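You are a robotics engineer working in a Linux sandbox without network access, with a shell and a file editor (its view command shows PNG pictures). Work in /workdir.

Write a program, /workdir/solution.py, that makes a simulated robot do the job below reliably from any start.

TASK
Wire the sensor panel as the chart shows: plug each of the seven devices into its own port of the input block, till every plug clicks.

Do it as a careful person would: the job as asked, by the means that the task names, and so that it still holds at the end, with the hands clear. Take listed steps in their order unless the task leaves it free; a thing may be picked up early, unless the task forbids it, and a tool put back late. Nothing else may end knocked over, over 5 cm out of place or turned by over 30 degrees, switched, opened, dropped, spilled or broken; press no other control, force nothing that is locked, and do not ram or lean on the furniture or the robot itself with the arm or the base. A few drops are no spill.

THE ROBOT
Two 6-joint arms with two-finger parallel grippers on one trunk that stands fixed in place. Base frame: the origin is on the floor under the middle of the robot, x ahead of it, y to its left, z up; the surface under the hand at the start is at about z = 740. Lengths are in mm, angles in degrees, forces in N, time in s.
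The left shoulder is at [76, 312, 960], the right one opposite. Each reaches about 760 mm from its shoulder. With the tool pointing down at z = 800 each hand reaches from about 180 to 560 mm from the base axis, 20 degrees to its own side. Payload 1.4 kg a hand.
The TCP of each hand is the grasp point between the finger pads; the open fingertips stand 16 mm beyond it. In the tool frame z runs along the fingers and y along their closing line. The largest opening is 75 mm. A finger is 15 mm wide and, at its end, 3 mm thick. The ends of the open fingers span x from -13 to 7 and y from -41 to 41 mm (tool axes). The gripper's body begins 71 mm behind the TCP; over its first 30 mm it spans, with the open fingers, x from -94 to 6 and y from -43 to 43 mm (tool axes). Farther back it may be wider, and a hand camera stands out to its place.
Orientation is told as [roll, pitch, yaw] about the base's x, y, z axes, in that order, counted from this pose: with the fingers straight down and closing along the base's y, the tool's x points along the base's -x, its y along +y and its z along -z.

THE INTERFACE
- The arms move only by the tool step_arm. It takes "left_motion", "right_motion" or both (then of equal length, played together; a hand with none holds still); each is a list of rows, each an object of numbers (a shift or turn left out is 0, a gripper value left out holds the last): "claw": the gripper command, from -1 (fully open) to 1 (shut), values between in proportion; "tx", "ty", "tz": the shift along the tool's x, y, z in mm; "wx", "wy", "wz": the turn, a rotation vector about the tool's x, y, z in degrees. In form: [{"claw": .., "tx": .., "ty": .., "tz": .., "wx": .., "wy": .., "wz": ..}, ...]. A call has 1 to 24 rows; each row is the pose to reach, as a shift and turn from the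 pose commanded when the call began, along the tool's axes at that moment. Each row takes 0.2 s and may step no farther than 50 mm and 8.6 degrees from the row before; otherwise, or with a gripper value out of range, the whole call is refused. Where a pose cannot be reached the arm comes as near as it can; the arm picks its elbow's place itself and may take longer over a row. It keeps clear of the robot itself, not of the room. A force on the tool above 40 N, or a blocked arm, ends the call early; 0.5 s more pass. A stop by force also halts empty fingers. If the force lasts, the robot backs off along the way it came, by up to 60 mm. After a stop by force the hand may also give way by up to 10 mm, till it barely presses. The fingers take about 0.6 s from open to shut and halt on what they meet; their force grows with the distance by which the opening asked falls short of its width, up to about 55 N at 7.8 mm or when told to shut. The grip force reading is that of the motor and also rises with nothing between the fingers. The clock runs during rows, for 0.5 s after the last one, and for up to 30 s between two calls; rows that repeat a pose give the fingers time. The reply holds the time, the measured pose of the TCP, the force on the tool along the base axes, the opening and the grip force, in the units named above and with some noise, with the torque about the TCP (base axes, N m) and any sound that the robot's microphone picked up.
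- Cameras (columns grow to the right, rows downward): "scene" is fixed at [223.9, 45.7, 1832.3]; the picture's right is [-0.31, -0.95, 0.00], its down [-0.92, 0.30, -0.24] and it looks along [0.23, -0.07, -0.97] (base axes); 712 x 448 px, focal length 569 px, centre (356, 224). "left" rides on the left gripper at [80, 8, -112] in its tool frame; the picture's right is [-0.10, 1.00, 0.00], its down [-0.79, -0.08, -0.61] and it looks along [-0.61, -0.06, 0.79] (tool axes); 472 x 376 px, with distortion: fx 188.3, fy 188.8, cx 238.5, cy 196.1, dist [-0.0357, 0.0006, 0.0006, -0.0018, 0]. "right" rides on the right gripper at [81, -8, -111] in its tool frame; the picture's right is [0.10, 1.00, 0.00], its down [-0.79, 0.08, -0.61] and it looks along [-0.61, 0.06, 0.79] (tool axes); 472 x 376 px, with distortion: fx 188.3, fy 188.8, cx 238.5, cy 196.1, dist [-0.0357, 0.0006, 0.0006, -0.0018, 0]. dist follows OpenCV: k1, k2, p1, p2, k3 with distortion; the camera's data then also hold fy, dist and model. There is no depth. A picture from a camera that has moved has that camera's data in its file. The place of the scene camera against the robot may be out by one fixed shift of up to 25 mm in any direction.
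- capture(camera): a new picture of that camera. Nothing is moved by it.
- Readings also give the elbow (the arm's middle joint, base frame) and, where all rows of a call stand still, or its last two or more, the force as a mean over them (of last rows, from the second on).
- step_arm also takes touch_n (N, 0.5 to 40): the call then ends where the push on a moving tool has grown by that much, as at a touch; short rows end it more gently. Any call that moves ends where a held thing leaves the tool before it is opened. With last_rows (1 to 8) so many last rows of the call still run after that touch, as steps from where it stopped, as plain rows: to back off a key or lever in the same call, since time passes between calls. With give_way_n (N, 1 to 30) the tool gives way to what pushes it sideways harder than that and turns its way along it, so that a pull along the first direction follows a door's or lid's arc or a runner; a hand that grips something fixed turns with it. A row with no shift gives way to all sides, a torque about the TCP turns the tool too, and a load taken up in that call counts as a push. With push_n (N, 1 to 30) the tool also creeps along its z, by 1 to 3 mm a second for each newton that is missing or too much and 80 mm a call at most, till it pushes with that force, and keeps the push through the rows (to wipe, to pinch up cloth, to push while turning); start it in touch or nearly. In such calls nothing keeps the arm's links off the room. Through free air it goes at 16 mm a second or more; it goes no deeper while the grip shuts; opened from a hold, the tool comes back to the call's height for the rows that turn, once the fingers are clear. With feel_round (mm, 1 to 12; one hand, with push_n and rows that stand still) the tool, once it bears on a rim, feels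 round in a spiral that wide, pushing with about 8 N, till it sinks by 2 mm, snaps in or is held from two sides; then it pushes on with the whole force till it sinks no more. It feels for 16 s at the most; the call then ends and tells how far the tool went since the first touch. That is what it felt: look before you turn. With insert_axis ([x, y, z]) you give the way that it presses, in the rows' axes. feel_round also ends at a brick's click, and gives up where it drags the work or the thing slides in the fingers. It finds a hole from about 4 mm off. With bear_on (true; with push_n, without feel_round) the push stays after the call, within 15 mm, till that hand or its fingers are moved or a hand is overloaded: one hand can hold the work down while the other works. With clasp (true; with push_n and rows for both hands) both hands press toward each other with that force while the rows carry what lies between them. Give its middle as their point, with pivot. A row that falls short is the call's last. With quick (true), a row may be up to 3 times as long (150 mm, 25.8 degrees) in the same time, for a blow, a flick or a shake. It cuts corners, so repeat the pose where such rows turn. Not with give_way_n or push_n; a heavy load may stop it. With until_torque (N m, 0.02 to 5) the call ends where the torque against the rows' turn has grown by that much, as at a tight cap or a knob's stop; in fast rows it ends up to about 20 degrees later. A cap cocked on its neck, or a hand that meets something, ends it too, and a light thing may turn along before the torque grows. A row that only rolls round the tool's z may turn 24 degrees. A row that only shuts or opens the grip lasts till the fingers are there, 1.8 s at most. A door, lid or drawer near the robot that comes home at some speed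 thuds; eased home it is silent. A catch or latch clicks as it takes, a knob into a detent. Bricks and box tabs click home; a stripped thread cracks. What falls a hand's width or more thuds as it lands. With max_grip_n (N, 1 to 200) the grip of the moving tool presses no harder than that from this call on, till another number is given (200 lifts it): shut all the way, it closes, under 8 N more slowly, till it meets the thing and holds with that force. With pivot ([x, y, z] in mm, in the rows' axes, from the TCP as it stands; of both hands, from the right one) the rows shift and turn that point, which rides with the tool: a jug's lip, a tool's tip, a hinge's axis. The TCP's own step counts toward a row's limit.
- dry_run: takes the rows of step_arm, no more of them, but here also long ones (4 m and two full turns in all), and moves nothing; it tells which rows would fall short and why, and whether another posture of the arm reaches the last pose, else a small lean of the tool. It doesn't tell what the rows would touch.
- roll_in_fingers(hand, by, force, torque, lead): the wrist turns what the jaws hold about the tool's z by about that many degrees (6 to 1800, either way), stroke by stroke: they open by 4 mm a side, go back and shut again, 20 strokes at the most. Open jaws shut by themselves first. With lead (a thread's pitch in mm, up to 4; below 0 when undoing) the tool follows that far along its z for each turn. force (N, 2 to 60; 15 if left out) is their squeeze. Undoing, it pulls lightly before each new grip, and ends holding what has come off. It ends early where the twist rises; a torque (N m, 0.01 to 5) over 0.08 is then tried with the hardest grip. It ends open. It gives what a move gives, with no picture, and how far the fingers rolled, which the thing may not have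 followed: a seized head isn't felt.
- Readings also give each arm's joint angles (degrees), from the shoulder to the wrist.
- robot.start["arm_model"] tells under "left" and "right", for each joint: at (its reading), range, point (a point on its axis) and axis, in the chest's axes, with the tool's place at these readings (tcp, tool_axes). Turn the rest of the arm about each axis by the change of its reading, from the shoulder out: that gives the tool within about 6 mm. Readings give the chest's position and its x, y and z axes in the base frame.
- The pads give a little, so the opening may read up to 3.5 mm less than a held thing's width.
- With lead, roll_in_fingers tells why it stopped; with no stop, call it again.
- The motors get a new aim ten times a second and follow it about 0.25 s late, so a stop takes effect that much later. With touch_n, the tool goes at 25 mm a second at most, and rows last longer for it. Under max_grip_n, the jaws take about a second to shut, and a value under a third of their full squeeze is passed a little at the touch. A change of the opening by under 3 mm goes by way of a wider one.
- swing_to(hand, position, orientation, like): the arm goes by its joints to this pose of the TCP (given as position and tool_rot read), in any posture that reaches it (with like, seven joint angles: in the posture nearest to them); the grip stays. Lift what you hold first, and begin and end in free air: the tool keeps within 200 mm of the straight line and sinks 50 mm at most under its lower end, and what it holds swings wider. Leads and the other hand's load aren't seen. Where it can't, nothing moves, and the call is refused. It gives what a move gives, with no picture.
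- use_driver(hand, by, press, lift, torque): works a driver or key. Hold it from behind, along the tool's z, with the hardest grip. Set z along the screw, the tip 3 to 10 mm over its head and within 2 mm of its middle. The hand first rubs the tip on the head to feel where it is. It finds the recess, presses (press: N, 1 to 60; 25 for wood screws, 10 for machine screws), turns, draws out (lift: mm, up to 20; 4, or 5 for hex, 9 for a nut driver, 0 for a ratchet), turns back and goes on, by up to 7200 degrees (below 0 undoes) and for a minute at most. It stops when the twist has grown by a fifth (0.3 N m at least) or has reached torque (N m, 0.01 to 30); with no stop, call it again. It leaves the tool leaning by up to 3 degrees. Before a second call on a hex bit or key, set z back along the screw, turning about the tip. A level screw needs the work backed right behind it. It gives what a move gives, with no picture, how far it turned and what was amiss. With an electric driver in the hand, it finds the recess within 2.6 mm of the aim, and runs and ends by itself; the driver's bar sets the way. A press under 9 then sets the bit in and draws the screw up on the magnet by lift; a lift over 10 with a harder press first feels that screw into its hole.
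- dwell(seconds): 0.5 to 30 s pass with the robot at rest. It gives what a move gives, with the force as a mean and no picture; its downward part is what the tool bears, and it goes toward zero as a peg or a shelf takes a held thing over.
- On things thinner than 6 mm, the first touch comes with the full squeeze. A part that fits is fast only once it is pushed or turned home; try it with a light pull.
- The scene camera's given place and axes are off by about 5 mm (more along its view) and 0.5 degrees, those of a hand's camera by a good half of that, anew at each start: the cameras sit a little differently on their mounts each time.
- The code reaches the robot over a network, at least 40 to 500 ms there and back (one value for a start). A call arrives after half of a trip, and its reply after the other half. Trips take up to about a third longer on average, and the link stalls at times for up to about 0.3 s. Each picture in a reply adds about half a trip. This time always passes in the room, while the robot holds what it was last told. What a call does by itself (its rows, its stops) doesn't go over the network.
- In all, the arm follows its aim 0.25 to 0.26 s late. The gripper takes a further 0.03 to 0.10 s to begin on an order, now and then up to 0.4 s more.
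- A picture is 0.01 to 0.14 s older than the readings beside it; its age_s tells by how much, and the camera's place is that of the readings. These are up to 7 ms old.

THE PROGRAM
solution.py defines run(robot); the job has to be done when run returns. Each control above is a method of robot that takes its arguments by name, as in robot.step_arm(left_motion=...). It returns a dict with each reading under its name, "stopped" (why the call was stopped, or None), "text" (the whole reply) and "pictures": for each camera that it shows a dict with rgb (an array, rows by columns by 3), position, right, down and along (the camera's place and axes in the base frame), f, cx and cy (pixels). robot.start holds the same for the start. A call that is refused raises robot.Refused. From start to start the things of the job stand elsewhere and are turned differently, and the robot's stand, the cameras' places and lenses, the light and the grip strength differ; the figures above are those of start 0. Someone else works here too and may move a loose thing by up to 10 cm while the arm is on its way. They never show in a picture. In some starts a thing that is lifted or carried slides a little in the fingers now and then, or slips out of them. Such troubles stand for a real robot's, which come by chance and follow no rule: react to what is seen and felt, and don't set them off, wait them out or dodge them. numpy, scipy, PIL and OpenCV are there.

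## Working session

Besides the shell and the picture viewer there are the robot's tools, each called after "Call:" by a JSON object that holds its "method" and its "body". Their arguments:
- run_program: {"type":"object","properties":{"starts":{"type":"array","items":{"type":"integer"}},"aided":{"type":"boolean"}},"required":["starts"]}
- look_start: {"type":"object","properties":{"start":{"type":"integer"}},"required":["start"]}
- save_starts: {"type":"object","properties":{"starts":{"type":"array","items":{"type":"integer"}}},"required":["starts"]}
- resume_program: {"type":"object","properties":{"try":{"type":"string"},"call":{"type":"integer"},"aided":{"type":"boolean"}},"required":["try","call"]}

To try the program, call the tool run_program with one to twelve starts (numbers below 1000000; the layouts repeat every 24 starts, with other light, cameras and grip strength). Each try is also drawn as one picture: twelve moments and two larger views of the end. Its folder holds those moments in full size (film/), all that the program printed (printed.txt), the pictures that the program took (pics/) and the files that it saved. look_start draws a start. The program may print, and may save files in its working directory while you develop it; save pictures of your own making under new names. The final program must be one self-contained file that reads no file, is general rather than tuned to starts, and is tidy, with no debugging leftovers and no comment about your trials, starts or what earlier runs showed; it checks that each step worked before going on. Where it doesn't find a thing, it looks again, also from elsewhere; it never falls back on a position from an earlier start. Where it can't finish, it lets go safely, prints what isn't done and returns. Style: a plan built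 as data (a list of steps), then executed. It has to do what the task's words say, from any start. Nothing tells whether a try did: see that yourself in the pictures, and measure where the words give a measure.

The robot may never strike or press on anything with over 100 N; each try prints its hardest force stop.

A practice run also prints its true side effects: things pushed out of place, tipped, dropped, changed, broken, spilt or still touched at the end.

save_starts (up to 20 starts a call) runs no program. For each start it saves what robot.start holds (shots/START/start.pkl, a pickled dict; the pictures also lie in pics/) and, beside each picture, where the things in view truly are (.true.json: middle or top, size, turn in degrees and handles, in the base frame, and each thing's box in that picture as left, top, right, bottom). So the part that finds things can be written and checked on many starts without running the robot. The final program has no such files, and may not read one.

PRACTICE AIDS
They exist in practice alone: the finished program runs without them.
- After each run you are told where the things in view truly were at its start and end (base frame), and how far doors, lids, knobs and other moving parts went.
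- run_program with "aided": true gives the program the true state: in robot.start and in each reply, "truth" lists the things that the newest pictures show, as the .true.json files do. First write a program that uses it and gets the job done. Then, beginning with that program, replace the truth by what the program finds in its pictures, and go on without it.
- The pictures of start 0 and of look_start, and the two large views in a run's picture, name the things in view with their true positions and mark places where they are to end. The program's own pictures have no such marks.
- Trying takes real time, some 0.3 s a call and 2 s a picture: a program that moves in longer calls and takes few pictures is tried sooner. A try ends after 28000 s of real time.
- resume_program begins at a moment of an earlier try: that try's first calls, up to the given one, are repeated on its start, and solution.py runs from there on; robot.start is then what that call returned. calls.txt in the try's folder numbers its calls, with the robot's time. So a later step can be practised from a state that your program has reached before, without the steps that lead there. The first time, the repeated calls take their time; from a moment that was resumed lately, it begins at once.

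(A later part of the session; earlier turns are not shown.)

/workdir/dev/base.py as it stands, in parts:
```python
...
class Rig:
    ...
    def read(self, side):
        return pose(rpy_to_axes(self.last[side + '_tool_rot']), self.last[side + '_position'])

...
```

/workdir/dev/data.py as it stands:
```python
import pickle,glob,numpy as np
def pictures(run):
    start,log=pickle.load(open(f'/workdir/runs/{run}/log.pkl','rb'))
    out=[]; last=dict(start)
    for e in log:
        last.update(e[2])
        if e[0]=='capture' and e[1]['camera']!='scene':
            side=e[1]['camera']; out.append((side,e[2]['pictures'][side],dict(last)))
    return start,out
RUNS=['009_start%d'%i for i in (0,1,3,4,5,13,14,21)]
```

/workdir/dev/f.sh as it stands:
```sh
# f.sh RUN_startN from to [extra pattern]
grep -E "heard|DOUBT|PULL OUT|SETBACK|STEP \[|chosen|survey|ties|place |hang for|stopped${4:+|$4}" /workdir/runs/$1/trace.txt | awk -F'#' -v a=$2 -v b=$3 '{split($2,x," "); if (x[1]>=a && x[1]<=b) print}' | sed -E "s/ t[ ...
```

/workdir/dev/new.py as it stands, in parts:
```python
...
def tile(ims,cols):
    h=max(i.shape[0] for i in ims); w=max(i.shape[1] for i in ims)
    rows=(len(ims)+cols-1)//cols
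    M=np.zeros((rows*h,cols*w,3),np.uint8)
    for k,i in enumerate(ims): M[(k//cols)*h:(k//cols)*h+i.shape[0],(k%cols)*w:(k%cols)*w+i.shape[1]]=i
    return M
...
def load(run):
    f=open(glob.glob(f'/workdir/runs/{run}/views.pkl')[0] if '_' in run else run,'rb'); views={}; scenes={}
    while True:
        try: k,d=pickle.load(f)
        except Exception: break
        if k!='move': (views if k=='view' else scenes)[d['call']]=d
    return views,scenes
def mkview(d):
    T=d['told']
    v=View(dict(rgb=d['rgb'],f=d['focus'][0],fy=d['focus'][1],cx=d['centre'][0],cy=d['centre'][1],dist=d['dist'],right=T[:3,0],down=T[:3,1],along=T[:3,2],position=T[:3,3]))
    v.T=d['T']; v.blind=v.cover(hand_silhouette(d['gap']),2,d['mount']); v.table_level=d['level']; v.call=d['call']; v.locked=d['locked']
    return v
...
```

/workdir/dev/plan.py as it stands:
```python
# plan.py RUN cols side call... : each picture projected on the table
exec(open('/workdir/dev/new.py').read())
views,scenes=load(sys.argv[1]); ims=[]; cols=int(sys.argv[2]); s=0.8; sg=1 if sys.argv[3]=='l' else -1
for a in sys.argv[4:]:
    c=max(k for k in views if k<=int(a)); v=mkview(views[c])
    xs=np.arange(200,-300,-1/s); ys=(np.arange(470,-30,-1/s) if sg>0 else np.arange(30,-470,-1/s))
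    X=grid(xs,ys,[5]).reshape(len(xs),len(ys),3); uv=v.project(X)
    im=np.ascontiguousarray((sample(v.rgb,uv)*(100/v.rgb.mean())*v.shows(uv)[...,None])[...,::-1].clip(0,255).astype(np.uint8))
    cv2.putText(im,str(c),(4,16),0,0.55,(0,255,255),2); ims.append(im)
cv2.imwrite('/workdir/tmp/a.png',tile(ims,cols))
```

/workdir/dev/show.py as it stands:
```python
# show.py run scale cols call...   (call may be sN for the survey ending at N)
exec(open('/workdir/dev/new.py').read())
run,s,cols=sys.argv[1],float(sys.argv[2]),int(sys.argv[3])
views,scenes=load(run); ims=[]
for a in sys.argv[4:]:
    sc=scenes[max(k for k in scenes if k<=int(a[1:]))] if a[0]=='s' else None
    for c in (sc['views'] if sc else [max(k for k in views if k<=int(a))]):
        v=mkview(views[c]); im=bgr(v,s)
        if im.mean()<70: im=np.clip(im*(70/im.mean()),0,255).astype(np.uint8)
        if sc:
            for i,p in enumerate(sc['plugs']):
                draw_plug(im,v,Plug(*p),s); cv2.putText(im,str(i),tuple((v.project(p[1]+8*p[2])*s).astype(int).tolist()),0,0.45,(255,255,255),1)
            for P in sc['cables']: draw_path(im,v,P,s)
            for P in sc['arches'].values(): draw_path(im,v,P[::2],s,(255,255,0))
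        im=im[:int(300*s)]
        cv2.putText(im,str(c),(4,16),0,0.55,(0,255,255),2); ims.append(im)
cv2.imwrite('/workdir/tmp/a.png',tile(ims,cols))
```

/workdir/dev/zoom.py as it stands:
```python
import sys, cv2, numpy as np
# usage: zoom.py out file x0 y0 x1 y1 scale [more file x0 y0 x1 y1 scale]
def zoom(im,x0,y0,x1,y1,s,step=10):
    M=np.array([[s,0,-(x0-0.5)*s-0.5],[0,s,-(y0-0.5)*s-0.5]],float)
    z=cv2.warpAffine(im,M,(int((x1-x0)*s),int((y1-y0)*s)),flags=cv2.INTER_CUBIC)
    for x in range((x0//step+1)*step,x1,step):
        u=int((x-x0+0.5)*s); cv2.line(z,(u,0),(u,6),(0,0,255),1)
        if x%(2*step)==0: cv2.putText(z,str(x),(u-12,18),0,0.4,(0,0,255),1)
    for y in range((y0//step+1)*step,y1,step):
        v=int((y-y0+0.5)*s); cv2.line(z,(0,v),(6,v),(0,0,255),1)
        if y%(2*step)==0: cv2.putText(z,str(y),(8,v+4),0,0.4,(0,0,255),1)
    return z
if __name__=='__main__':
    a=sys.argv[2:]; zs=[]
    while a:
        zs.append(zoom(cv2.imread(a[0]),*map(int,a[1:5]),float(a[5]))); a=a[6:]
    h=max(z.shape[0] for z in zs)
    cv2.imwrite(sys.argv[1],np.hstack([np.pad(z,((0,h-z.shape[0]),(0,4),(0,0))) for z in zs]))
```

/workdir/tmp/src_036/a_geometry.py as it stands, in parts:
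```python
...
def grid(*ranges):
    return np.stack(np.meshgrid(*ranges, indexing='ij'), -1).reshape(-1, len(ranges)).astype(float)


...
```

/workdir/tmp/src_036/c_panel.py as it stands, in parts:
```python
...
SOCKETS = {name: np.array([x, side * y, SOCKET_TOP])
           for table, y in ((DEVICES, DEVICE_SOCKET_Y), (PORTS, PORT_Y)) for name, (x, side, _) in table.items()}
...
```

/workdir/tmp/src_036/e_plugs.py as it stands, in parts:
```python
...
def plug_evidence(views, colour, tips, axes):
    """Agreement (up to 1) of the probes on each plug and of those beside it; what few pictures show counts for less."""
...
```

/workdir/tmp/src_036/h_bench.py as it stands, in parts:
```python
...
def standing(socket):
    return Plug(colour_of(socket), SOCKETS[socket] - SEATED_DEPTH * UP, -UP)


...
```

View /workdir/runs/036_start76/film.png

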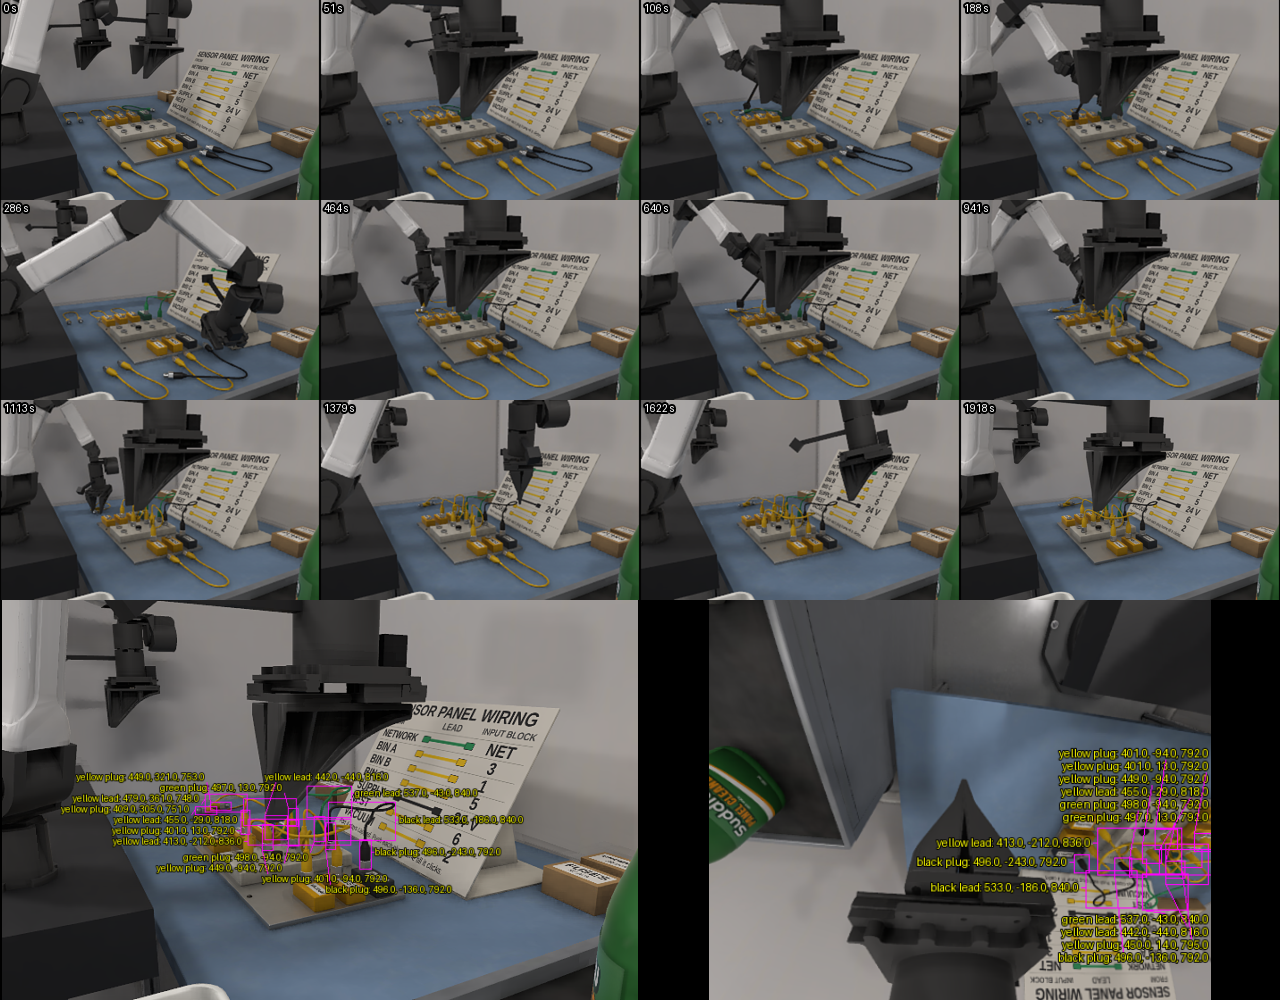

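```bash
cd /workdir && W=330 bash dev/f.sh 036_start76 485 880 "choices|best place" | grep -v "STEP" | cut -c1-330; python3 dev/plan.py 036_start76 4 l 494 517 541 565 589 612 636 789
```

```text
#494 survey [(0,y,0.66,-41,351,13,-100,10),(1,y,0.68,-71,347,9,170,12)] {(0,1): 0.71,(1,0): 0.72}
#494 choices [(([-41,351.]),([73,-8, 0,32.]),21.8),(([-71,347.]),([100, 0, 0, 32, 34.]),12.8)]
#494 chosen [100. 0. 0. 32. 34.]
#503 SETBACK BIN C the grip is not fit for a socket
#503 best place cost 4.8
#503 place [-67. 328. 8.] -130 0
#517 survey [(0,y,0.68,-56,357,13,-38,3),(1,y,0.75,-67,327,8,-129,11)] {(0,1): 0.37,(1,0): 0.38}
#517 choices [(([-56,357.]),([100, 0,160, 32, 34.]),18.7),(([-67,327.]),([100, 0, 0, 32, 34.]),12.8)]
#517 chosen [100. 0. 0. 32. 34.]
#527 SETBACK BIN C the grip is not fit for a socket
#527 best place cost 5.6
#527 place [ -3. 295. 8.] -130 0
#541 survey [(0,y,0.69,-5,297,8,-130,12),(1,y,0.59,6,325,11,-32,4)] {(0,1): 0.55,(1,0): 0.56}
#541 choices [(([ -5,297.]),([100, 0, 0, 32, 34.]),12.8),(([ 6,325.]),([ 85, 0,180, 24, 68.]),26.7)]
#541 chosen [100. 0. 0. 32. 34.]
#551 SETBACK BIN C the grip is not fit for a socket
#551 best place cost 6.2
#551 place [ -3. 361. 8.] -130 0
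#565 survey [(0,y,0.67,-8,361,8,-130,0),(1,y,0.54,1,388,13,-26,-11)] {(1,0): 0.24}
#565 choices [(([ -8,361.]),([100, 0, 20, 32, 34.]),14.9),(([ 1,388.]),([100, 0,160, 32, 34.]),23.2)]
#565 chosen [100. 0. 20. 32. 34.]
#575 SETBACK BIN C the grip is not fit for a socket
#575 best place cost 7.3
#575 place [-67. 263. 8.] -160 0
#589 survey [(0,y,0.72,-74,263,8,-161,13),(1,y,0.66,-45,283,11,-60,6)] {(0,1): 0.82,(1,0): 0.81}
#589 choices [(([-74,263.]),([85, 0, 0,32,34.]),12.1),(([-45,283.]),([ 65, -8,-10, 24.]),15.1)]
#589 chosen [85. 0. 0. 32. 34.]
#598 SETBACK BIN C the grip is not fit for a socket
#598 best place cost 8.2
#598 place [-67. 394. 8.] -130 0
#612 survey [(0,y,0.58,-57,420,14,-17,-10),(1,y,0.59,-69,390,8,-130,13)] {(0,1): 0.21,(1,0): 0.24}
#612 choices [(([-57,420.]),([ 70,-15,160, 32, 34.]),21.6),(([-69,390.]),([100, 0, 0, 32, 34.]),13.2)]
#612 chosen [100. 0. 0. 32. 34.]
#622 SETBACK BIN C the grip is not fit for a socket
#622 best place cost 7.9
#622 place [ -3. 428. 8.] -160 0
#636 survey [] {}
#636 choices []
#636 SETBACK BIN C no plug can be taken
#648 survey [(0,y,0.67,41,-218,8,97,0),(1,y,0.7,-8,-218,8,99,0)] {(0,1): 0.6,(1,0): 0.58}
#648 choices [(([ 41,-218.]),([59, 0, 0,32.]),0.1),(([ -8,-218.]),([59, 0, 0,32.]),0.1)]
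#648 chosen [59. 0. 0. 32.]
#657 best place cost 4.0
#657 hang for [ -8. -306. 8.] radius 250.0 give 0 [-47. -8. 105. 40. 46. -42.]
#668 right F [-4.5,1.9,20.1] gap 14.3 [heard: snap]
#683 survey [(0,y,0.68,28,-289,12,-103,-11)] {(0,NEST): 0.71,(NEST,0): 0.69}
#683 ties [(([ 28,-289, 12.]),1.35)]
#683 choices [(([ 28,-289.]),([61, 0, 0,32.]),0.6)]
#683 chosen [61. 0. 0. 32.]
#696 SETBACK 6 the plug has moved in the fingers
#696 best place cost 4.0
#696 place [ -8. -306. 8.] -129 0
#713 survey [(0,y,0.74,-27,-256,8,-87,0)] {(NEST,0): 0.65}
#713 ties [(([ -27,-256, 8.]),1.27)]
#713 choices [(([ -27,-256.]),([77, 0, 0,32.]),8.2)]
#713 chosen [77. 0. 0. 32.]
#737 right F [-8.1,-3.6,19.8] gap 14.4 [heard: snap]
#760 survey [] {}
#760 choices []
#770 survey [] {}
#770 choices []
#770 SETBACK BIN C no plug can be taken
#789 survey [(0,y,0.61,18,443,11,-39,-7),(1,y,0.57,-8,423,8,-161,11)] {(0,1): 0.69,(1,0): 0.7}
#789 choices [(([ 18,443.]),([ 85,-15,180, 20, 34.]),27.8),(([ -8,423.]),([100, 0, 0, 32, 34.]),13.5)]
#789 chosen [100. 0. 0. 32. 34.]
#793 SETBACK BIN C the plug is not where it was
#805 survey [] {}
#805 choices []
#805 SETBACK BIN C no plug can be taken
#819 survey [] {}
#831 survey [] {}
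#841 survey [] {}
#841 choices []
#841 SETBACK BIN C no plug can be taken
#860 survey [(0,y,0.63,18,440,13,-50,7),(1,y,0.55,-8,423,8,-160,10)] {(0,1): 0.65,(1,0): 0.7}
#860 choices [(([ 18,440.]),([ 70, 0,180, 24, 68.]),28.0),(([ -8,423.]),([100, 0, 0, 32, 34.]),12.9)]
#860 chosen [100. 0. 0. 32. 34.]
#864 SETBACK BIN C the plug is not where it was
#876 survey [] {}
#876 choices []
#876 SETBACK BIN C no plug can be taken
```

View /workdir/tmp/a.png

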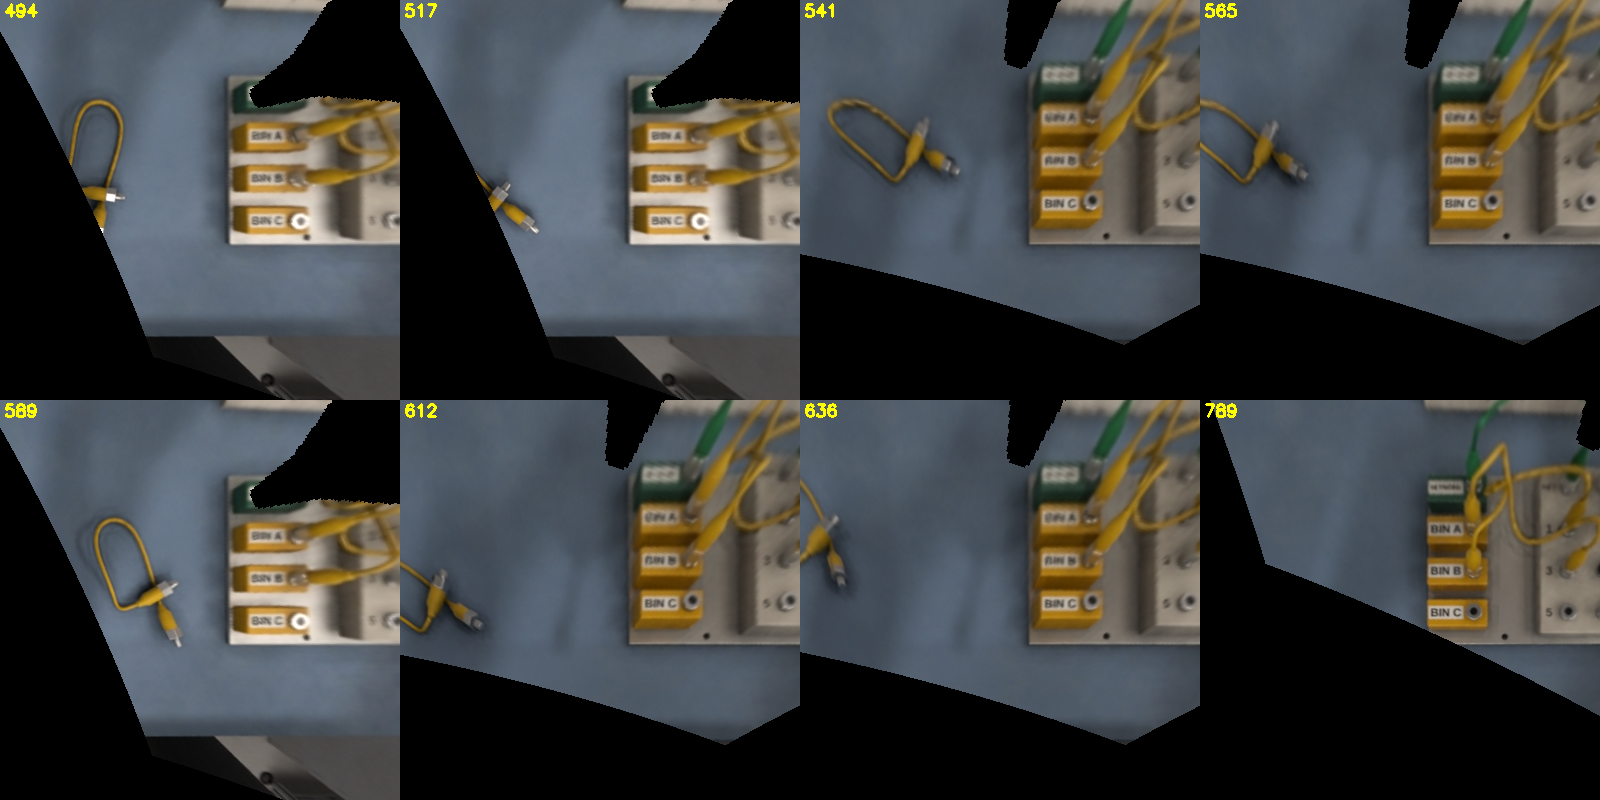

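```bash
cd /workdir && awk -F'#' '{split($2,x," "); if (x[1]>=412 && x[1]<=450) print}' runs/036_start76/trace.txt | grep -v -E "follow|settle" | sed -E 's/ +/ /g' | cut -c1-200; python3 dev/show.py 036_start76 1.6 2 456 494 819 876
```

```text
#413 t884 c166 yaws [(-80, 0, 1.0), (-65, 0, 1.2), (-75, 0, 1.2), (-85, 0, 1.2), (-60, 0, 1.2), (-70, 0, 1.3)]
#416 t893 c166 look left share 0.57 surprise [ 0.32 0.69 -0.47 -0.05 -0.05 0.05]
#416 t893 c166 hold gap 14.5 slide -0.7 score 0.4 tip [29.4 0. 21.8]
#418 t895 c167 look left share 0.49 surprise [ 0.28 -0.16 -0.23 0.05 -0.07 0.08]
#419 t896 c167 before yaw -80.0 give 0.0 tip [-7.8 -0.5 6.3]
#422 t903 c167 look left share 0.51 surprise [ 0. 0.07 0.14 0.07 -0.03 0.05]
#422 t903 c167 lowered tip [-1.5 0.1 -5.6] rim -0.5
#422 t903 c167 lean 67 surprise -3
#423 t905 c167 call step_arm left F [-4.2, 5.2, 5.4] gap 15.0 {'max_grip_n': 1.0} []
#425 t909 c167 look left share 0.46 surprise [-0.74 -0.59 0.15 -0.21 -0.04 -0.07]
#425 t909 c167 stood up, lean 63 tip [-0. -0. -6.] gap 15.1
#427 t912 c167 look left share 0.46 surprise [-0.37 -0.81 0.24 -0.27 -0.05 -0.04]
#427 t912 c167 stood up, lean 60 tip [ 0. 0.1 -5.6] gap 15.1
#429 t914 c168 look left share 0.48 surprise [-0.1 -0.82 -0.22 -0.26 -0.09 -0.01]
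#429 t914 c168 stood up, lean 52 tip [ 0. 0. -5.] gap 15.1
#430 t916 c168 call step_arm left F [3.7, -6.7, -1.2] gap 14.5 {'max_grip_n': 200} []
#431 t918 c168 pressed 1 False F [-8.4, 8.6, 25.2] tip [ -1.1 -1.5 -10.8] False
#432 t922 c168 pressed 1 True F [-3.9, 6.0, 24.8] tip [ -1. -1.1 -11.5] False
#433 t925 c168 pressed 6 False F [-6.4, 7.0, 26.9] tip [ -0.3 -1.7 -11.5] False
#435 t928 c168 call step_arm left F [-3.0, 1.1, 2.7] gap 15.1 {'max_grip_n': 1.0} []
#437 t933 c168 look left share 0.51 surprise [ 0.18 0.47 -0.17 -0.2 0.08 0.09]
#437 t933 c168 stood up, lean 51 tip [ 0. 0.5 -7.6] gap 15.1
#438 t934 c168 call step_arm left F [-0.8, 0.5, -1.1] gap 14.3 {'max_grip_n': 200} []
#439 t937 c168 pressed 3 False F [-8.5, 5.8, 32.5] tip [ -3.8 -4. -18.2] False
#440 t941 c168 pressed 3 True F [-9.2, 10.1, 30.9] tip [ -2.4 -2.4 -16.9] False
#441 t944 c169 call step_arm left F [-8.6, 9.7, 35.1] gap 14.5 ['heard: snap']
#441 t944 c169 pressed 9 False F [-8.6, 9.7, 35.1] tip [ -0.6 -3.3 -19.3] True
#447 t954 c169 look left share 0.63 surprise [-0.39 0.1 0.63 0.01 0.07 -0.04]
#449 t958 c169 look left share 0.73 surprise [-0.34 -0.27 -0.04 -0.05 0.05 -0.09]
```

View /workdir/tmp/a.png

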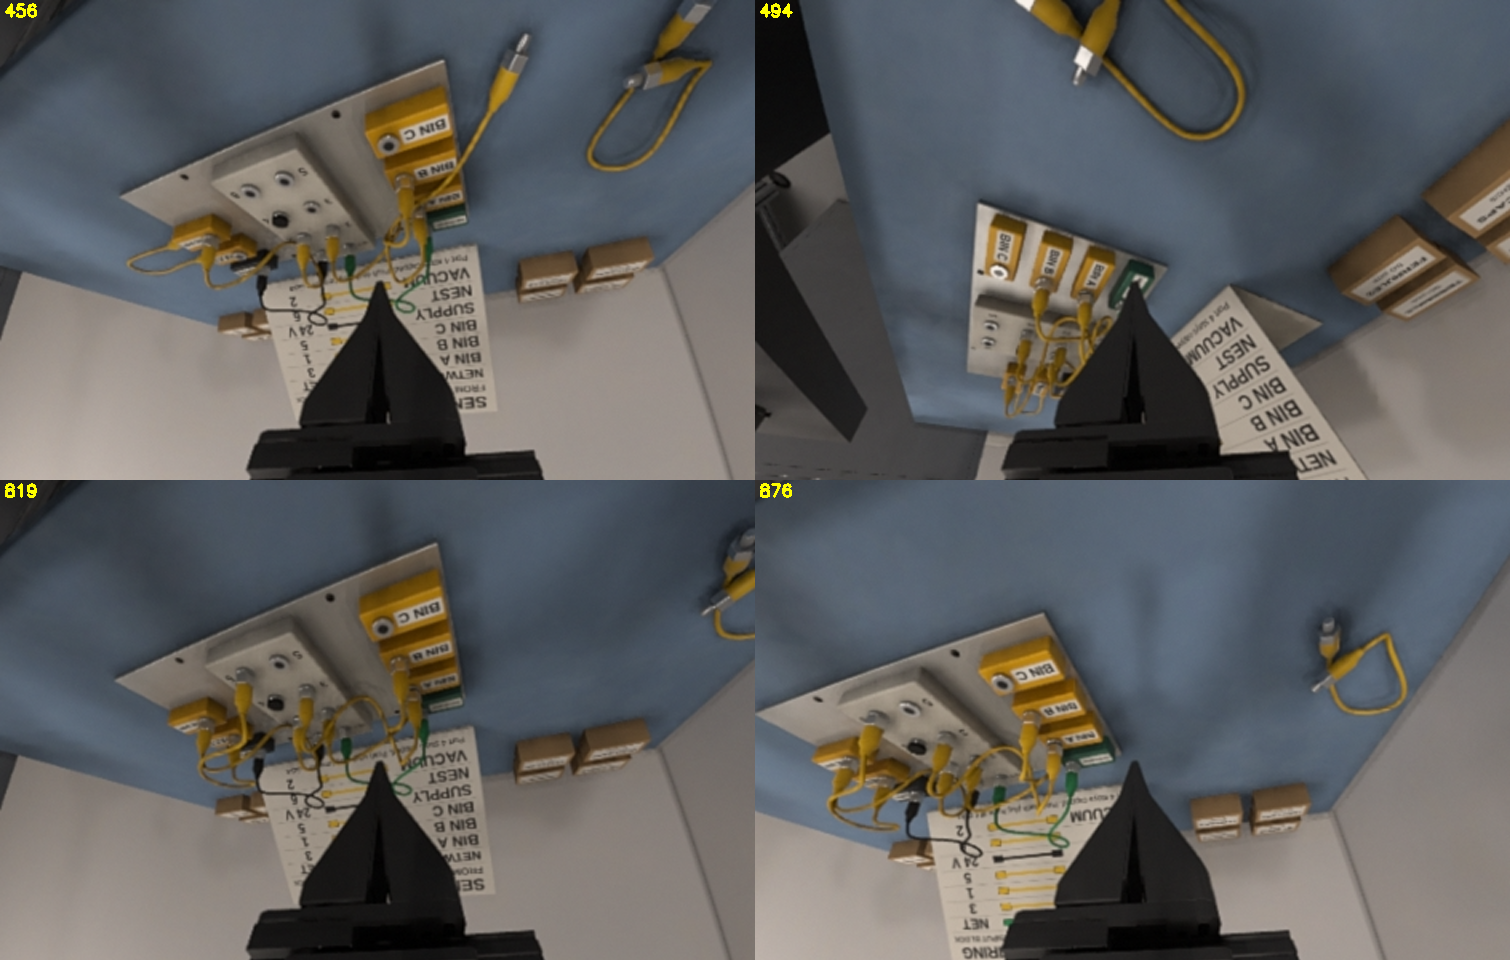

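```bash
cd /workdir && cat src/e_plugs.py; cat src/c_panel.py | sed -n 1,45p; grep -c "" runs/036_start76/trace.txt; grep "heard" runs/036_start76/trace.txt | cut -c1-130
```

```text
# ---------------------------------------------------------------- plugs and cables

PLUG_LENGTH, BODY_FROM, BODY_TO, BODY_RADIUS, REST_HEIGHT = 54.0, 22.0, 40.0, 7.6, 8.0
CABLE_RADIUS, CABLE_LENGTH, CABLE_STEP = 2.3, 295.0, 7.0


def plug_radius(back):
    """Radius of a plug so far behind its tip: nose, nut, coloured body, taper, cable."""
    return np.interp(back, [0, 10.9, 11, BODY_FROM - 0.1, BODY_FROM, BODY_TO, PLUG_LENGTH],
                     [5, 5, 9, 9, BODY_RADIUS, BODY_RADIUS, CABLE_RADIUS + 0.5])


def plug_probes():
    """Places on and beside a plug (back from the tip, sideways), and whether they should have its colour."""
    probes = []
    for back in np.arange(25, 53, 3.0):
        radius = plug_radius(back)
        probes += [(back, side * (radius - 1.5), 1) for side in (-1, 1)] + [(back, side * (radius + 1.5), -1) for side in (-1, 1)]
    for side in (-4.5, -1.5, 1.5, 4.5):
        probes += [(BODY_FROM + step, side, 1) for step in (1.5, 3.5)] + [(BODY_FROM - step, side, -1) for step in (1.5, 3.5)]
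    probes += [(back, 0, 1) for back in (30, 38, 46, 55)] + [(back, side * 12, -1) for back in (28, 42) for side in (-1, 1)]
    return np.array(probes).T


PROBE_BACK, PROBE_SIDE, PROBE_SIGN = plug_probes()
PROBE_RISE = np.sqrt(np.maximum(plug_radius(np.maximum(PROBE_BACK, BODY_FROM)) ** 2 - PROBE_SIDE ** 2, 0)) * (PROBE_BACK < BODY_FROM + 4)


@dataclass(eq=False)
class Plug:
    colour: str
    tip: np.ndarray
    axis: np.ndarray        # the way the nose points
    score: float = 0.0
    cable: np.ndarray = None        # points along its cable

    def at(self, back):
        return self.tip - np.multiply.outer(back, self.axis)


def tint(view, colour, widened=False):
    """Per pixel: 0.5 where it has this colour, -0.5 where it has not; and whether the pixel can tell."""
    if (colour, widened) not in view.tints:
        r, g, b = np.moveaxis(view.rgb, 2, 0)
        if colour == 'yellow':
            level = ramp(view.channel['yellow'], 0.05, 0.5)
        elif colour == 'green':
            level = ramp((g - np.maximum(r, 0.8 * b)) / (r + g + b + 40), 0.02, 0.18)
        else:
            bright = (view.rgb.max(2) + 1.5 * np.maximum(b - r, 0)) / view.table_level
            around = cv2.morphologyEx(cv2.blur(bright, (3, 3)), cv2.MORPH_CLOSE, np.ones((27, 27)))       # allows for shadows
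            level = 1 - ramp(bright / np.clip(around, 0.55, 1.5), 0.33, 0.65)
        alike = [device_box(name) for name in DEVICES if colour in (DEVICES[name][2], 'black')]
        alike += [PANEL.boxes[1]] * (colour == 'black')
        known = ~view.blind & ~(view.cover([grid(*zip(low, high + [0, 0, 4])) for low, high in alike], 2) & (level > 0.2))
        known[[0, -1]] = known[:, [0, -1]] = False
        level = cv2.dilate(level * known, np.ones((3, 3))) if widened else level
        view.tints[colour, widened] = np.dstack([(level - 0.5) * known, known]).astype(np.float32)
    return view.tints[colour, widened]


def probe_plugs(view, colour, tips, axes):
    """How well each probe of each supposed plug agrees with the picture, and whether it is in sight."""
    toward = view.T[:3, 3] - (tips - 30 * axes)
    side = unit(np.cross(axes, toward))
    points = (tips[:, None] - PROBE_BACK[:, None] * axes[:, None] + PROBE_SIDE[:, None] * side[:, None]
              + PROBE_RISE[:, None] * np.cross(side, axes)[:, None])
    seen = sample(tint(view, colour), view.project(points))
    clear = ~PANEL.hides(view.T[:3, 3], tips - 30 * axes)[:, None]
    return 2 * seen[..., 0] * PROBE_SIGN * clear, seen[..., 1] * clear


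def plug_evidence(views, colour, tips, axes):
    """Agreement (up to 1) of the probes on each plug and of those beside it; what few pictures show counts for less."""
    groups = np.stack([PROBE_SIGN > 0, PROBE_SIGN < 0], 1).astype(np.float32)
    agreement, count = 0.0, 0.3 * groups.sum(0)
    for view in views:
        agrees, known = probe_plugs(view, colour, tips, axes)
        agreement, count = agreement + agrees @ groups, count + known @ groups
    return agreement / count


def plug_score(views, plug):
    evidence = plug_evidence(views, plug.colour, plug.tip[None], plug.axis[None])
    return float(min(evidence.mean(), evidence.min() + 0.25))


def climb(score, start, spread, rounds=9, count=160):
    """Cross-entropy search for the highest score near `start`."""
    random = np.random.default_rng(0)
    mean, covariance = np.array(start, float), np.diag(np.square(spread))
    for _ in range(rounds):
        trials = random.multivariate_normal(mean, covariance, count)
        best = trials[np.argsort(score(trials))[-count // 8:]]
        covariance = 0.25 * covariance + 0.75 * (best - mean).T @ (best - mean) / len(best)
        mean = best.mean(0)
    return mean


def fit_plug(views, plug, shift=3.0, turn=8.0):
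    """The plug's pose refined against the pictures. It can't lie in the table, and mostly lies on it."""
    def unpack(trials):
        axes = heading(trials[:, 3], trials[:, 4])
        return trials[:, :3] + 30 * axes, axes

    def score(trials):
        tips, axes = unpack(trials)
        lowest = np.min([tips[:, 2] - back * axes[:, 2] - radius for back, radius in ((2, 4), (12, 8), (36, 7.6))], 0)
        return plug_evidence(views, plug.colour, tips, axes).mean(1) - 0.006 * np.minimum(np.abs(lowest), 4 - np.minimum(lowest, 0))

    start = [*plug.at(30), bearing_of(plug.axis), rise_of(plug.axis)]
    tips, axes = unpack(climb(score, start, [shift] * 3 + [turn] * 2)[None])
    fitted = Plug(plug.colour, tips[0], axes[0])
    fitted.score = plug_score(views, fitted)
    if abs(fitted.axis[2] - 0.07) < 0.1 and fitted.at(30)[2] < REST_HEIGHT + 2:
        fitted.axis = unit(fitted.axis * [1, 1, 0])
        fitted.tip = np.array([*fitted.tip[:2], REST_HEIGHT])
    return fitted


def slide_plug(view, plug, directions, spread, turn=0.0):
    """The plug shifted along these directions only, and turned about the vertical, to where one picture shows it."""
    spread = np.r_[spread, max(turn, 1e-3)]

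    def unpack(trials):
        axes = heading(bearing_of(plug.axis) + trials[:, -1], rise_of(plug.axis))
        return plug.at(30) + trials[:, :-1] @ directions + 30 * axes, axes

    def score(trials):
        return plug_evidence([view], plug.colour, *unpack(trials)).mean(1) - ((trials / spread) ** 2).sum(1) / 150

    best = climb(score, np.zeros(len(spread)), spread, rounds=6, count=120)[None]
    tips, axes = unpack(best)
    return Plug(plug.colour, tips[0], axes[0], score(best)[0])


def is_credible(views, plug):
    """A loose plug is seen from two places, rests on something, and a cable leaves it. Cables aloft may cross and look like one."""
    spine = plug.at(np.arange(2, PLUG_LENGTH, 5))
    room = np.minimum(PANEL.distance(spine), spine[:, 2]) - plug_radius(np.arange(2, PLUG_LENGTH, 5))
    aloft = PANEL.distance(plug.at(30)[None])[0] < 12 or plug.at(30)[2] > 22
    return (plug.score > (0.48 if aloft else 0.3) and -4 < room.min() < 14 and sum(plug_score([view], plug) > 0.25 for view in views) >= 2
            and cable_evidence(views, plug.colour, plug.at(np.array([56.0, 60, 64]))).mean() > 0.1)


def is_missing(views, plug):
    """Whether the plug's colour is lacking where it should be. Dark plugs show poorly against the panel."""
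    least = {'yellow': -0.1, 'green': -0.68, 'black': -0.6}[plug.colour]
    return plug_evidence(views, plug.colour, plug.tip[None], plug.axis[None])[0, 0] < least


def find_plugs(views, colour, area, seated):
    """The plugs of one colour over these points (x, y) of the table, other than the seated ones."""
    seeds = np.vstack([np.c_[area, np.full(len(area), z)] for z in np.arange(REST_HEIGHT, 50, 5.5)])
    cross = np.array([[0, 0, 0], [4.5, 0, 0], [-4.5, 0, 0], [0, 4.5, 0], [0, -4.5, 0]])
    for offsets, needed in ((cross[:1], 0.1), (cross, 0.15)):
        seen = sum(sample(tint(view, colour), view.project(seeds[:, None] + offsets)).mean(1) for view in views)
        level = seen[:, 0] / (seen[:, 1] + 0.5)
        seeds, level = seeds[level > needed], level[level > needed]
    seeds = seeds[np.argsort(-level)]
    seeds = seeds[PANEL.distance(seeds) > 5]
    axes = heading(*grid(np.arange(0, 360, 15), [0, -22]).T)
    guesses = []
    while len(seeds) and len(guesses) < 150:
        scores = plug_evidence(views, colour, seeds[0] + 32 * axes, axes).mean(1)
        guesses.append(Plug(colour, seeds[0] + 32 * axes[scores.argmax()], axes[scores.argmax()], scores.max()))
        seeds = seeds[np.linalg.norm(seeds - seeds[0], axis=1) > 6]
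    plugs = []

    def is_new(plug):
        return all(np.linalg.norm(other.at(np.arange(20, 54, 4)) - plug.at(32), axis=1).min() > least
                   for others, least in ((plugs, 11), (seated, 15)) for other in others)

    for guess in sorted(guesses, key=lambda plug: -plug.score)[:40]:
        if guess.score > 0.2 and is_new(guess):
            plug = fit_plug(views, guess)
            if is_new(plug) and is_credible(views, plug):
                plugs.append(plug)
    return plugs


def cable_evidence(views, colour, points):
    """Above zero where the pictures agree that a cable of this colour may be."""
    total, count = 0.0, 0.0
    for view in views:
        level, known = sample(tint(view, colour, widened=True), view.project(points)).T
        known = known * ~PANEL.hides(view.T[:3, 3], points)
        total, count = total + known * np.clip(4 * level + 0.6, -1.4, 1.0), count + known
    return total / np.maximum(count, 3)


def trace_cable(views, plug, others):
    """Follows a plug's cable through the pictures. Gives (evidence, path) for each of the other plugs it may end at."""
    step, width = CABLE_STEP, 120
    bends = np.vstack([[0, 0], 0.2 * heading(np.arange(0, 360, 60))[:, :2], 0.45 * heading(np.arange(0, 360, 30))[:, :2]])
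    paths, ways, scores = plug.at(PLUG_LENGTH) + grid(*[[-1.5, 0, 1.5]] * 3)[:, None], np.tile(-plug.axis, (27, 1)), np.zeros(27)
    endings = {}
    for count in range(1, int((CABLE_LENGTH + 30) / step)):
        across = unit(np.cross(ways, [0.01, 0.02, 1]))
        turned = unit(ways[:, None] + bends[:, :1] * across[:, None] + bends[:, 1:] * np.cross(ways, across)[:, None]).reshape(-1, 3)
        parent = np.repeat(np.arange(len(ways)), len(bends))
        points = paths[parent, -1] + step * turned
        points[:, 2] = np.maximum(points[:, 2], CABLE_RADIUS)
        turned = unit(points - paths[parent, -1])
        total = scores[parent] + cable_evidence(views, plug.colour, points) - 2.5 * ((turned - ways[parent]) ** 2).sum(1)
        order = np.argsort(-total)
        cells = np.round(points[order] / 3.5) @ [1e6, 1e3, 1]
        keep = order[np.sort(np.unique(cells, return_index=True)[1])[:width]]
        paths, ways, scores = np.concatenate([paths[parent[keep]], points[keep, None]], 1), turned[keep], total[keep]
        if count * step > CABLE_LENGTH - 35:
            for number, other in enumerate(others):
                arrived = (np.linalg.norm(paths[:, -1] - other.at(PLUG_LENGTH), axis=1) < 7) & (ways @ other.axis > 0.6)
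                if other is not plug and arrived.any() and scores[arrived][0] / count > endings.get(number, (-9,))[0]:
                    endings[number] = (scores[arrived][0] / count, paths[arrived][0])
    return endings, (scores[0] / count, paths[0])


# ---------------------------------------------------------------- the panel
# Panel frame: origin on the table under the panel's middle, x away from the robot, y to the left.

PLATE, BLOCK = (104.6, 184.5), (95.2, 51.5)        # half sizes
DEVICE_HALF_WIDTH, DEVICE_FROM, DEVICE_TO = 14.9, 113.0, 181.5
PLATE_TOP = 8.3
BOX_TOP, SOCKET_TOP = PLATE_TOP + 22.0, PLATE_TOP + 27.6
DEVICE_SOCKET_Y, PORT_Y = 127.9, 21.0
BORE = {'yellow': 4.2, 'green': 5.05, 'black': 5.9}
DEVICES = {'NETWORK': (72, 1, 'green'), 'BIN A': (24, 1, 'yellow'), 'BIN B': (-24, 1, 'yellow'), 'BIN C': (-72, 1, 'yellow'),
           'SUPPLY': (72, -1, 'black'), 'NEST': (24, -1, 'yellow'), 'VACUUM': (-24, -1, 'yellow')}
PORTS = {'NET': (72, 1, 'green'), '1': (24, 1, 'yellow'), '3': (-24, 1, 'yellow'), '5': (-72, 1, 'yellow'),
         '24 V': (72, -1, 'black'), '2': (24, -1, 'yellow'), '6': (-72, -1, 'yellow')}
SOCKETS = {name: np.array([x, side * y, SOCKET_TOP])
           for table, y in ((DEVICES, DEVICE_SOCKET_Y), (PORTS, PORT_Y)) for name, (x, side, _) in table.items()}
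CAP = np.array([-24, -PORT_Y, PLATE_TOP + 32.7])


def device_box(name):
    x, side, _ = DEVICES[name]
    near, far = sorted([side * DEVICE_FROM, side * DEVICE_TO])
    return np.array([x - DEVICE_HALF_WIDTH, near, PLATE_TOP]), np.array([x + DEVICE_HALF_WIDTH, far, BOX_TOP])


def panel_outline():
    outline = Outline()
    outline.add_box([-PLATE[0], -PLATE[1], 0], [*PLATE, PLATE_TOP], 'yellow', 1, 5)
    outline.add_box([-BLOCK[0], -BLOCK[1], PLATE_TOP], [*BLOCK, BOX_TOP], 'light', 0, 5)
    for name, (x, side, colour) in DEVICES.items():
        channel, sign = ('light', -1) if colour == 'black' else (colour, 1)
        outline.add_box(*device_box(name), channel, sign, 4)
        for edge, y in itertools.product((-1, 1), np.linspace(145, 177, 8)):
            outline.add([x + 8.3 * edge, side * y, BOX_TOP + 0.2], [0, 1, 0], [edge, 0, 0], channel, -sign)
    for name, (_, _, colour) in {**DEVICES, **PORTS}.items():
        outline.add_dark_disc(SOCKETS[name], BORE[colour], name)
    outline.add_dark_disc(CAP, 9.1)
    for x, y in itertools.product((-96, 96), (-90, 90)):
        outline.add_dark_disc(np.array([x, y, PLATE_TOP]), 3.35)
    return outline.finish()


PANEL = panel_outline()

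1244
#56 t111 c20   call step_arm left F [-8.6, 5.9, 20.4] gap 14.3  ['heard: snap']
#96 t195 c33   call step_arm left F [-11.5, 9.1, 20.1] gap 15.1  ['heard: snap']
#152 t319 c61   call step_arm right F [-1.9, 0.4, 16.7] gap 14.2  ['heard: snap']
#188 t396 c79   call step_arm right F [-1.6, -0.3, 14.8] gap 14.5  ['heard: snap']
#252 t547 c109   call step_arm left F [-5.4, 3.8, 20.3] gap 14.5  ['heard: snap']
#310 t665 c124   call step_arm left F [-5.0, 3.1, 16.6] gap 14.0  ['heard: snap']
#349 t745 c137   call step_arm right F [-4.3, -0.9, 19.4] gap 14.1  ['heard: snap']
#389 t828 c152   call step_arm right F [-2.6, 0.1, 17.1] gap 14.1  ['heard: snap']
#441 t944 c169   call step_arm left F [-8.6, 9.7, 35.1] gap 14.5  ['heard: snap']
#481 t1023 c183   call step_arm left F [-12.1, 13.3, 23.6] gap 14.2  ['heard: snap']
#668 t1426 c291   call step_arm right F [-4.5, 1.9, 20.1] gap 14.3  ['heard: snap']
#737 t1591 c325   call step_arm right F [-8.1, -3.6, 19.8] gap 14.4  ['heard: snap']
```

```bash
cd /workdir && cat > tmp/seat.py <<'E'
exec(open('/workdir/dev/new.py').read())
def rise(vs, socket):
    p=standing(socket)
    G=grid(np.arange(-2,2.1,1),np.arange(-2,2.1,1),np.arange(-4,8.1,0.5))
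    e=plug_evidence(vs,p.colour,p.tip+G,np.tile(p.axis,(len(G),1))).mean(1)
    w=np.exp((e-e.max())/0.01); return (w@G)/w.sum(), e.max()
if __name__=='__main__':
    views,scenes=load(sys.argv[1])
    for k,sc in scenes.items():
        if sc['side']!=sys.argv[2]: continue
        vs=[mkview(views[c]) for c in sc['views']]
        out=[]
        for s in sc['plugged']:
            if (SOCKETS[s][1]>0)==(sc['side']=='left'):
                d,e=rise(vs,s); out.append(f'{s}:{d[2]:+.1f}({e:.2f})')
        print(k,len(vs),' '.join(out))
E
python3 tmp/seat.py 036_start76 left; echo; python3 tmp/seat.py 036_start75 left; echo;  python3 tmp/seat.py 036_start79 left
```

```text
31 4 
71 5 NETWORK:-1.6(0.57)
201 4 NETWORK:-0.4(0.57) NET:+2.1(0.57)
229 4 NETWORK:-1.0(0.59) NET:+1.7(0.56)
267 5 NETWORK:-0.9(0.44) NET:+1.6(0.54) BIN B:+0.6(0.60)
402 4 NETWORK:-1.1(0.56) NET:+3.1(0.39) BIN B:+0.7(0.57) 1:+0.4(0.54)
456 5 NETWORK:-0.1(0.42) NET:+2.8(0.36) BIN B:+0.3(0.59) 1:+0.5(0.55) BIN A:+5.8(0.49)
494 4 NETWORK:-0.9(0.57) NET:+2.8(0.41) BIN B:+0.7(0.58) 1:+0.0(0.46) BIN A:+3.7(0.51) 3:-0.3(0.59)
517 4 NETWORK:-0.5(0.57) NET:+2.9(0.39) BIN B:+0.6(0.57) 1:+0.0(0.46) BIN A:+4.8(0.51) 3:-0.1(0.60)
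541 4 NETWORK:-0.4(0.56) NET:+2.7(0.40) BIN B:+0.6(0.58) 1:+0.1(0.46) BIN A:+4.8(0.52) 3:+0.1(0.60)
565 4 NETWORK:-0.3(0.56) NET:+3.0(0.37) BIN B:+0.7(0.56) 1:-0.4(0.46) BIN A:+5.1(0.52) 3:+0.1(0.59)
589 4 NETWORK:-0.5(0.57) NET:+2.8(0.40) BIN B:+0.7(0.56) 1:-0.3(0.46) BIN A:+4.6(0.51) 3:+0.1(0.60)
612 4 NETWORK:-0.2(0.57) NET:+3.4(0.39) BIN B:+0.8(0.58) 1:-0.1(0.47) BIN A:+4.3(0.50) 3:+0.2(0.59)
636 4 NETWORK:-0.6(0.58) NET:+3.3(0.38) BIN B:+0.6(0.57) 1:-0.3(0.46) BIN A:+4.8(0.51) 3:-0.1(0.60)
770 4 NETWORK:-0.6(0.58) NET:+3.1(0.39) BIN B:+0.3(0.57) 1:+0.2(0.46) BIN A:+4.1(0.52) 3:-0.1(0.60)
789 8 NETWORK:+0.1(0.50) NET:+2.6(0.40) BIN B:+0.6(0.56) 1:+0.9(0.47) BIN A:+6.2(0.52) 3:+0.8(0.57)
805 4 NETWORK:-0.7(0.57) NET:+3.5(0.39) BIN B:+0.6(0.57) 1:-0.2(0.46) BIN A:+4.6(0.51) 3:+0.1(0.59)
819 5 NETWORK:-0.3(0.47) NET:+2.8(0.40) BIN B:-0.2(0.59) 1:+0.1(0.48) BIN A:+6.3(0.49) 3:+0.2(0.60)
841 4 NETWORK:-0.2(0.54) NET:+2.8(0.39) BIN B:+0.7(0.57) 1:+0.0(0.46) BIN A:+4.5(0.50) 3:+0.1(0.59)
860 8 NETWORK:-0.4(0.51) NET:+2.5(0.40) BIN B:+0.5(0.57) 1:+0.6(0.46) BIN A:+6.3(0.51) 3:+0.6(0.58)
876 4 NETWORK:-1.1(0.57) NET:+3.2(0.39) BIN B:+0.8(0.57) 1:-0.0(0.46) BIN A:+5.0(0.52) 3:+0.1(0.59)

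33 4 
71 5 NETWORK:-0.8(0.55)
210 4 NETWORK:-2.4(0.47) NET:+1.8(0.59)
245 5 NETWORK:-2.5(0.45) NET:+1.6(0.54) BIN B:-0.0(0.60)
354 4 NETWORK:-2.6(0.46) NET:+3.0(0.37) BIN B:+0.5(0.59) 1:+0.3(0.55)
389 5 NETWORK:-1.7(0.40) NET:+2.2(0.36) BIN B:-0.1(0.59) 1:+0.0(0.55) BIN A:+2.2(0.48)
428 4 NETWORK:-1.9(0.44) NET:+2.4(0.27) BIN B:+0.3(0.57) 1:+0.3(0.55) BIN A:-0.4(0.51) 3:-0.0(0.59)
464 5 NETWORK:-1.8(0.42) NET:+2.4(0.27) BIN B:-0.1(0.58) 1:+0.2(0.56) BIN A:+0.3(0.47) 3:+0.3(0.59) BIN C:-0.7(0.59)
577 5 NETWORK:-1.7(0.42) NET:+2.5(0.26) BIN B:-0.1(0.57) 1:-0.3(0.50) BIN A:+0.5(0.48) 3:+0.1(0.59) BIN C:-0.9(0.63) 5:-0.5(0.53)

33 4 
75 5 NETWORK:-0.2(0.60)
207 4 NETWORK:+0.7(0.55) NET:+3.0(0.62)
246 5 NETWORK:+1.7(0.49) NET:+2.5(0.62) BIN B:+1.1(0.65)
356 4 NETWORK:+0.7(0.55) NET:+3.0(0.51) BIN B:+0.9(0.63) 1:-0.1(0.58)
396 5 NETWORK:-0.3(0.37) NET:+2.8(0.51) BIN B:+0.9(0.65) 1:+0.3(0.59) BIN A:+0.8(0.56)
439 4 NETWORK:-0.3(0.55) NET:+4.4(0.51) BIN B:+1.1(0.64) 1:-0.0(0.52) BIN A:+0.0(0.58) 3:+0.6(0.65)
476 5 NETWORK:+0.5(0.48) NET:+3.2(0.43) BIN B:+0.6(0.57) 1:+0.2(0.54) BIN A:-0.2(0.53) 3:+0.9(0.65) BIN C:+0.2(0.69)
604 5 NETWORK:+0.6(0.48) NET:+3.4(0.31) BIN B:+0.8(0.65) 1:+0.3(0.41) BIN A:+0.0(0.56) 3:+0.5(0.59) BIN C:-0.0(0.69) 5:+0.3(0.60)
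```

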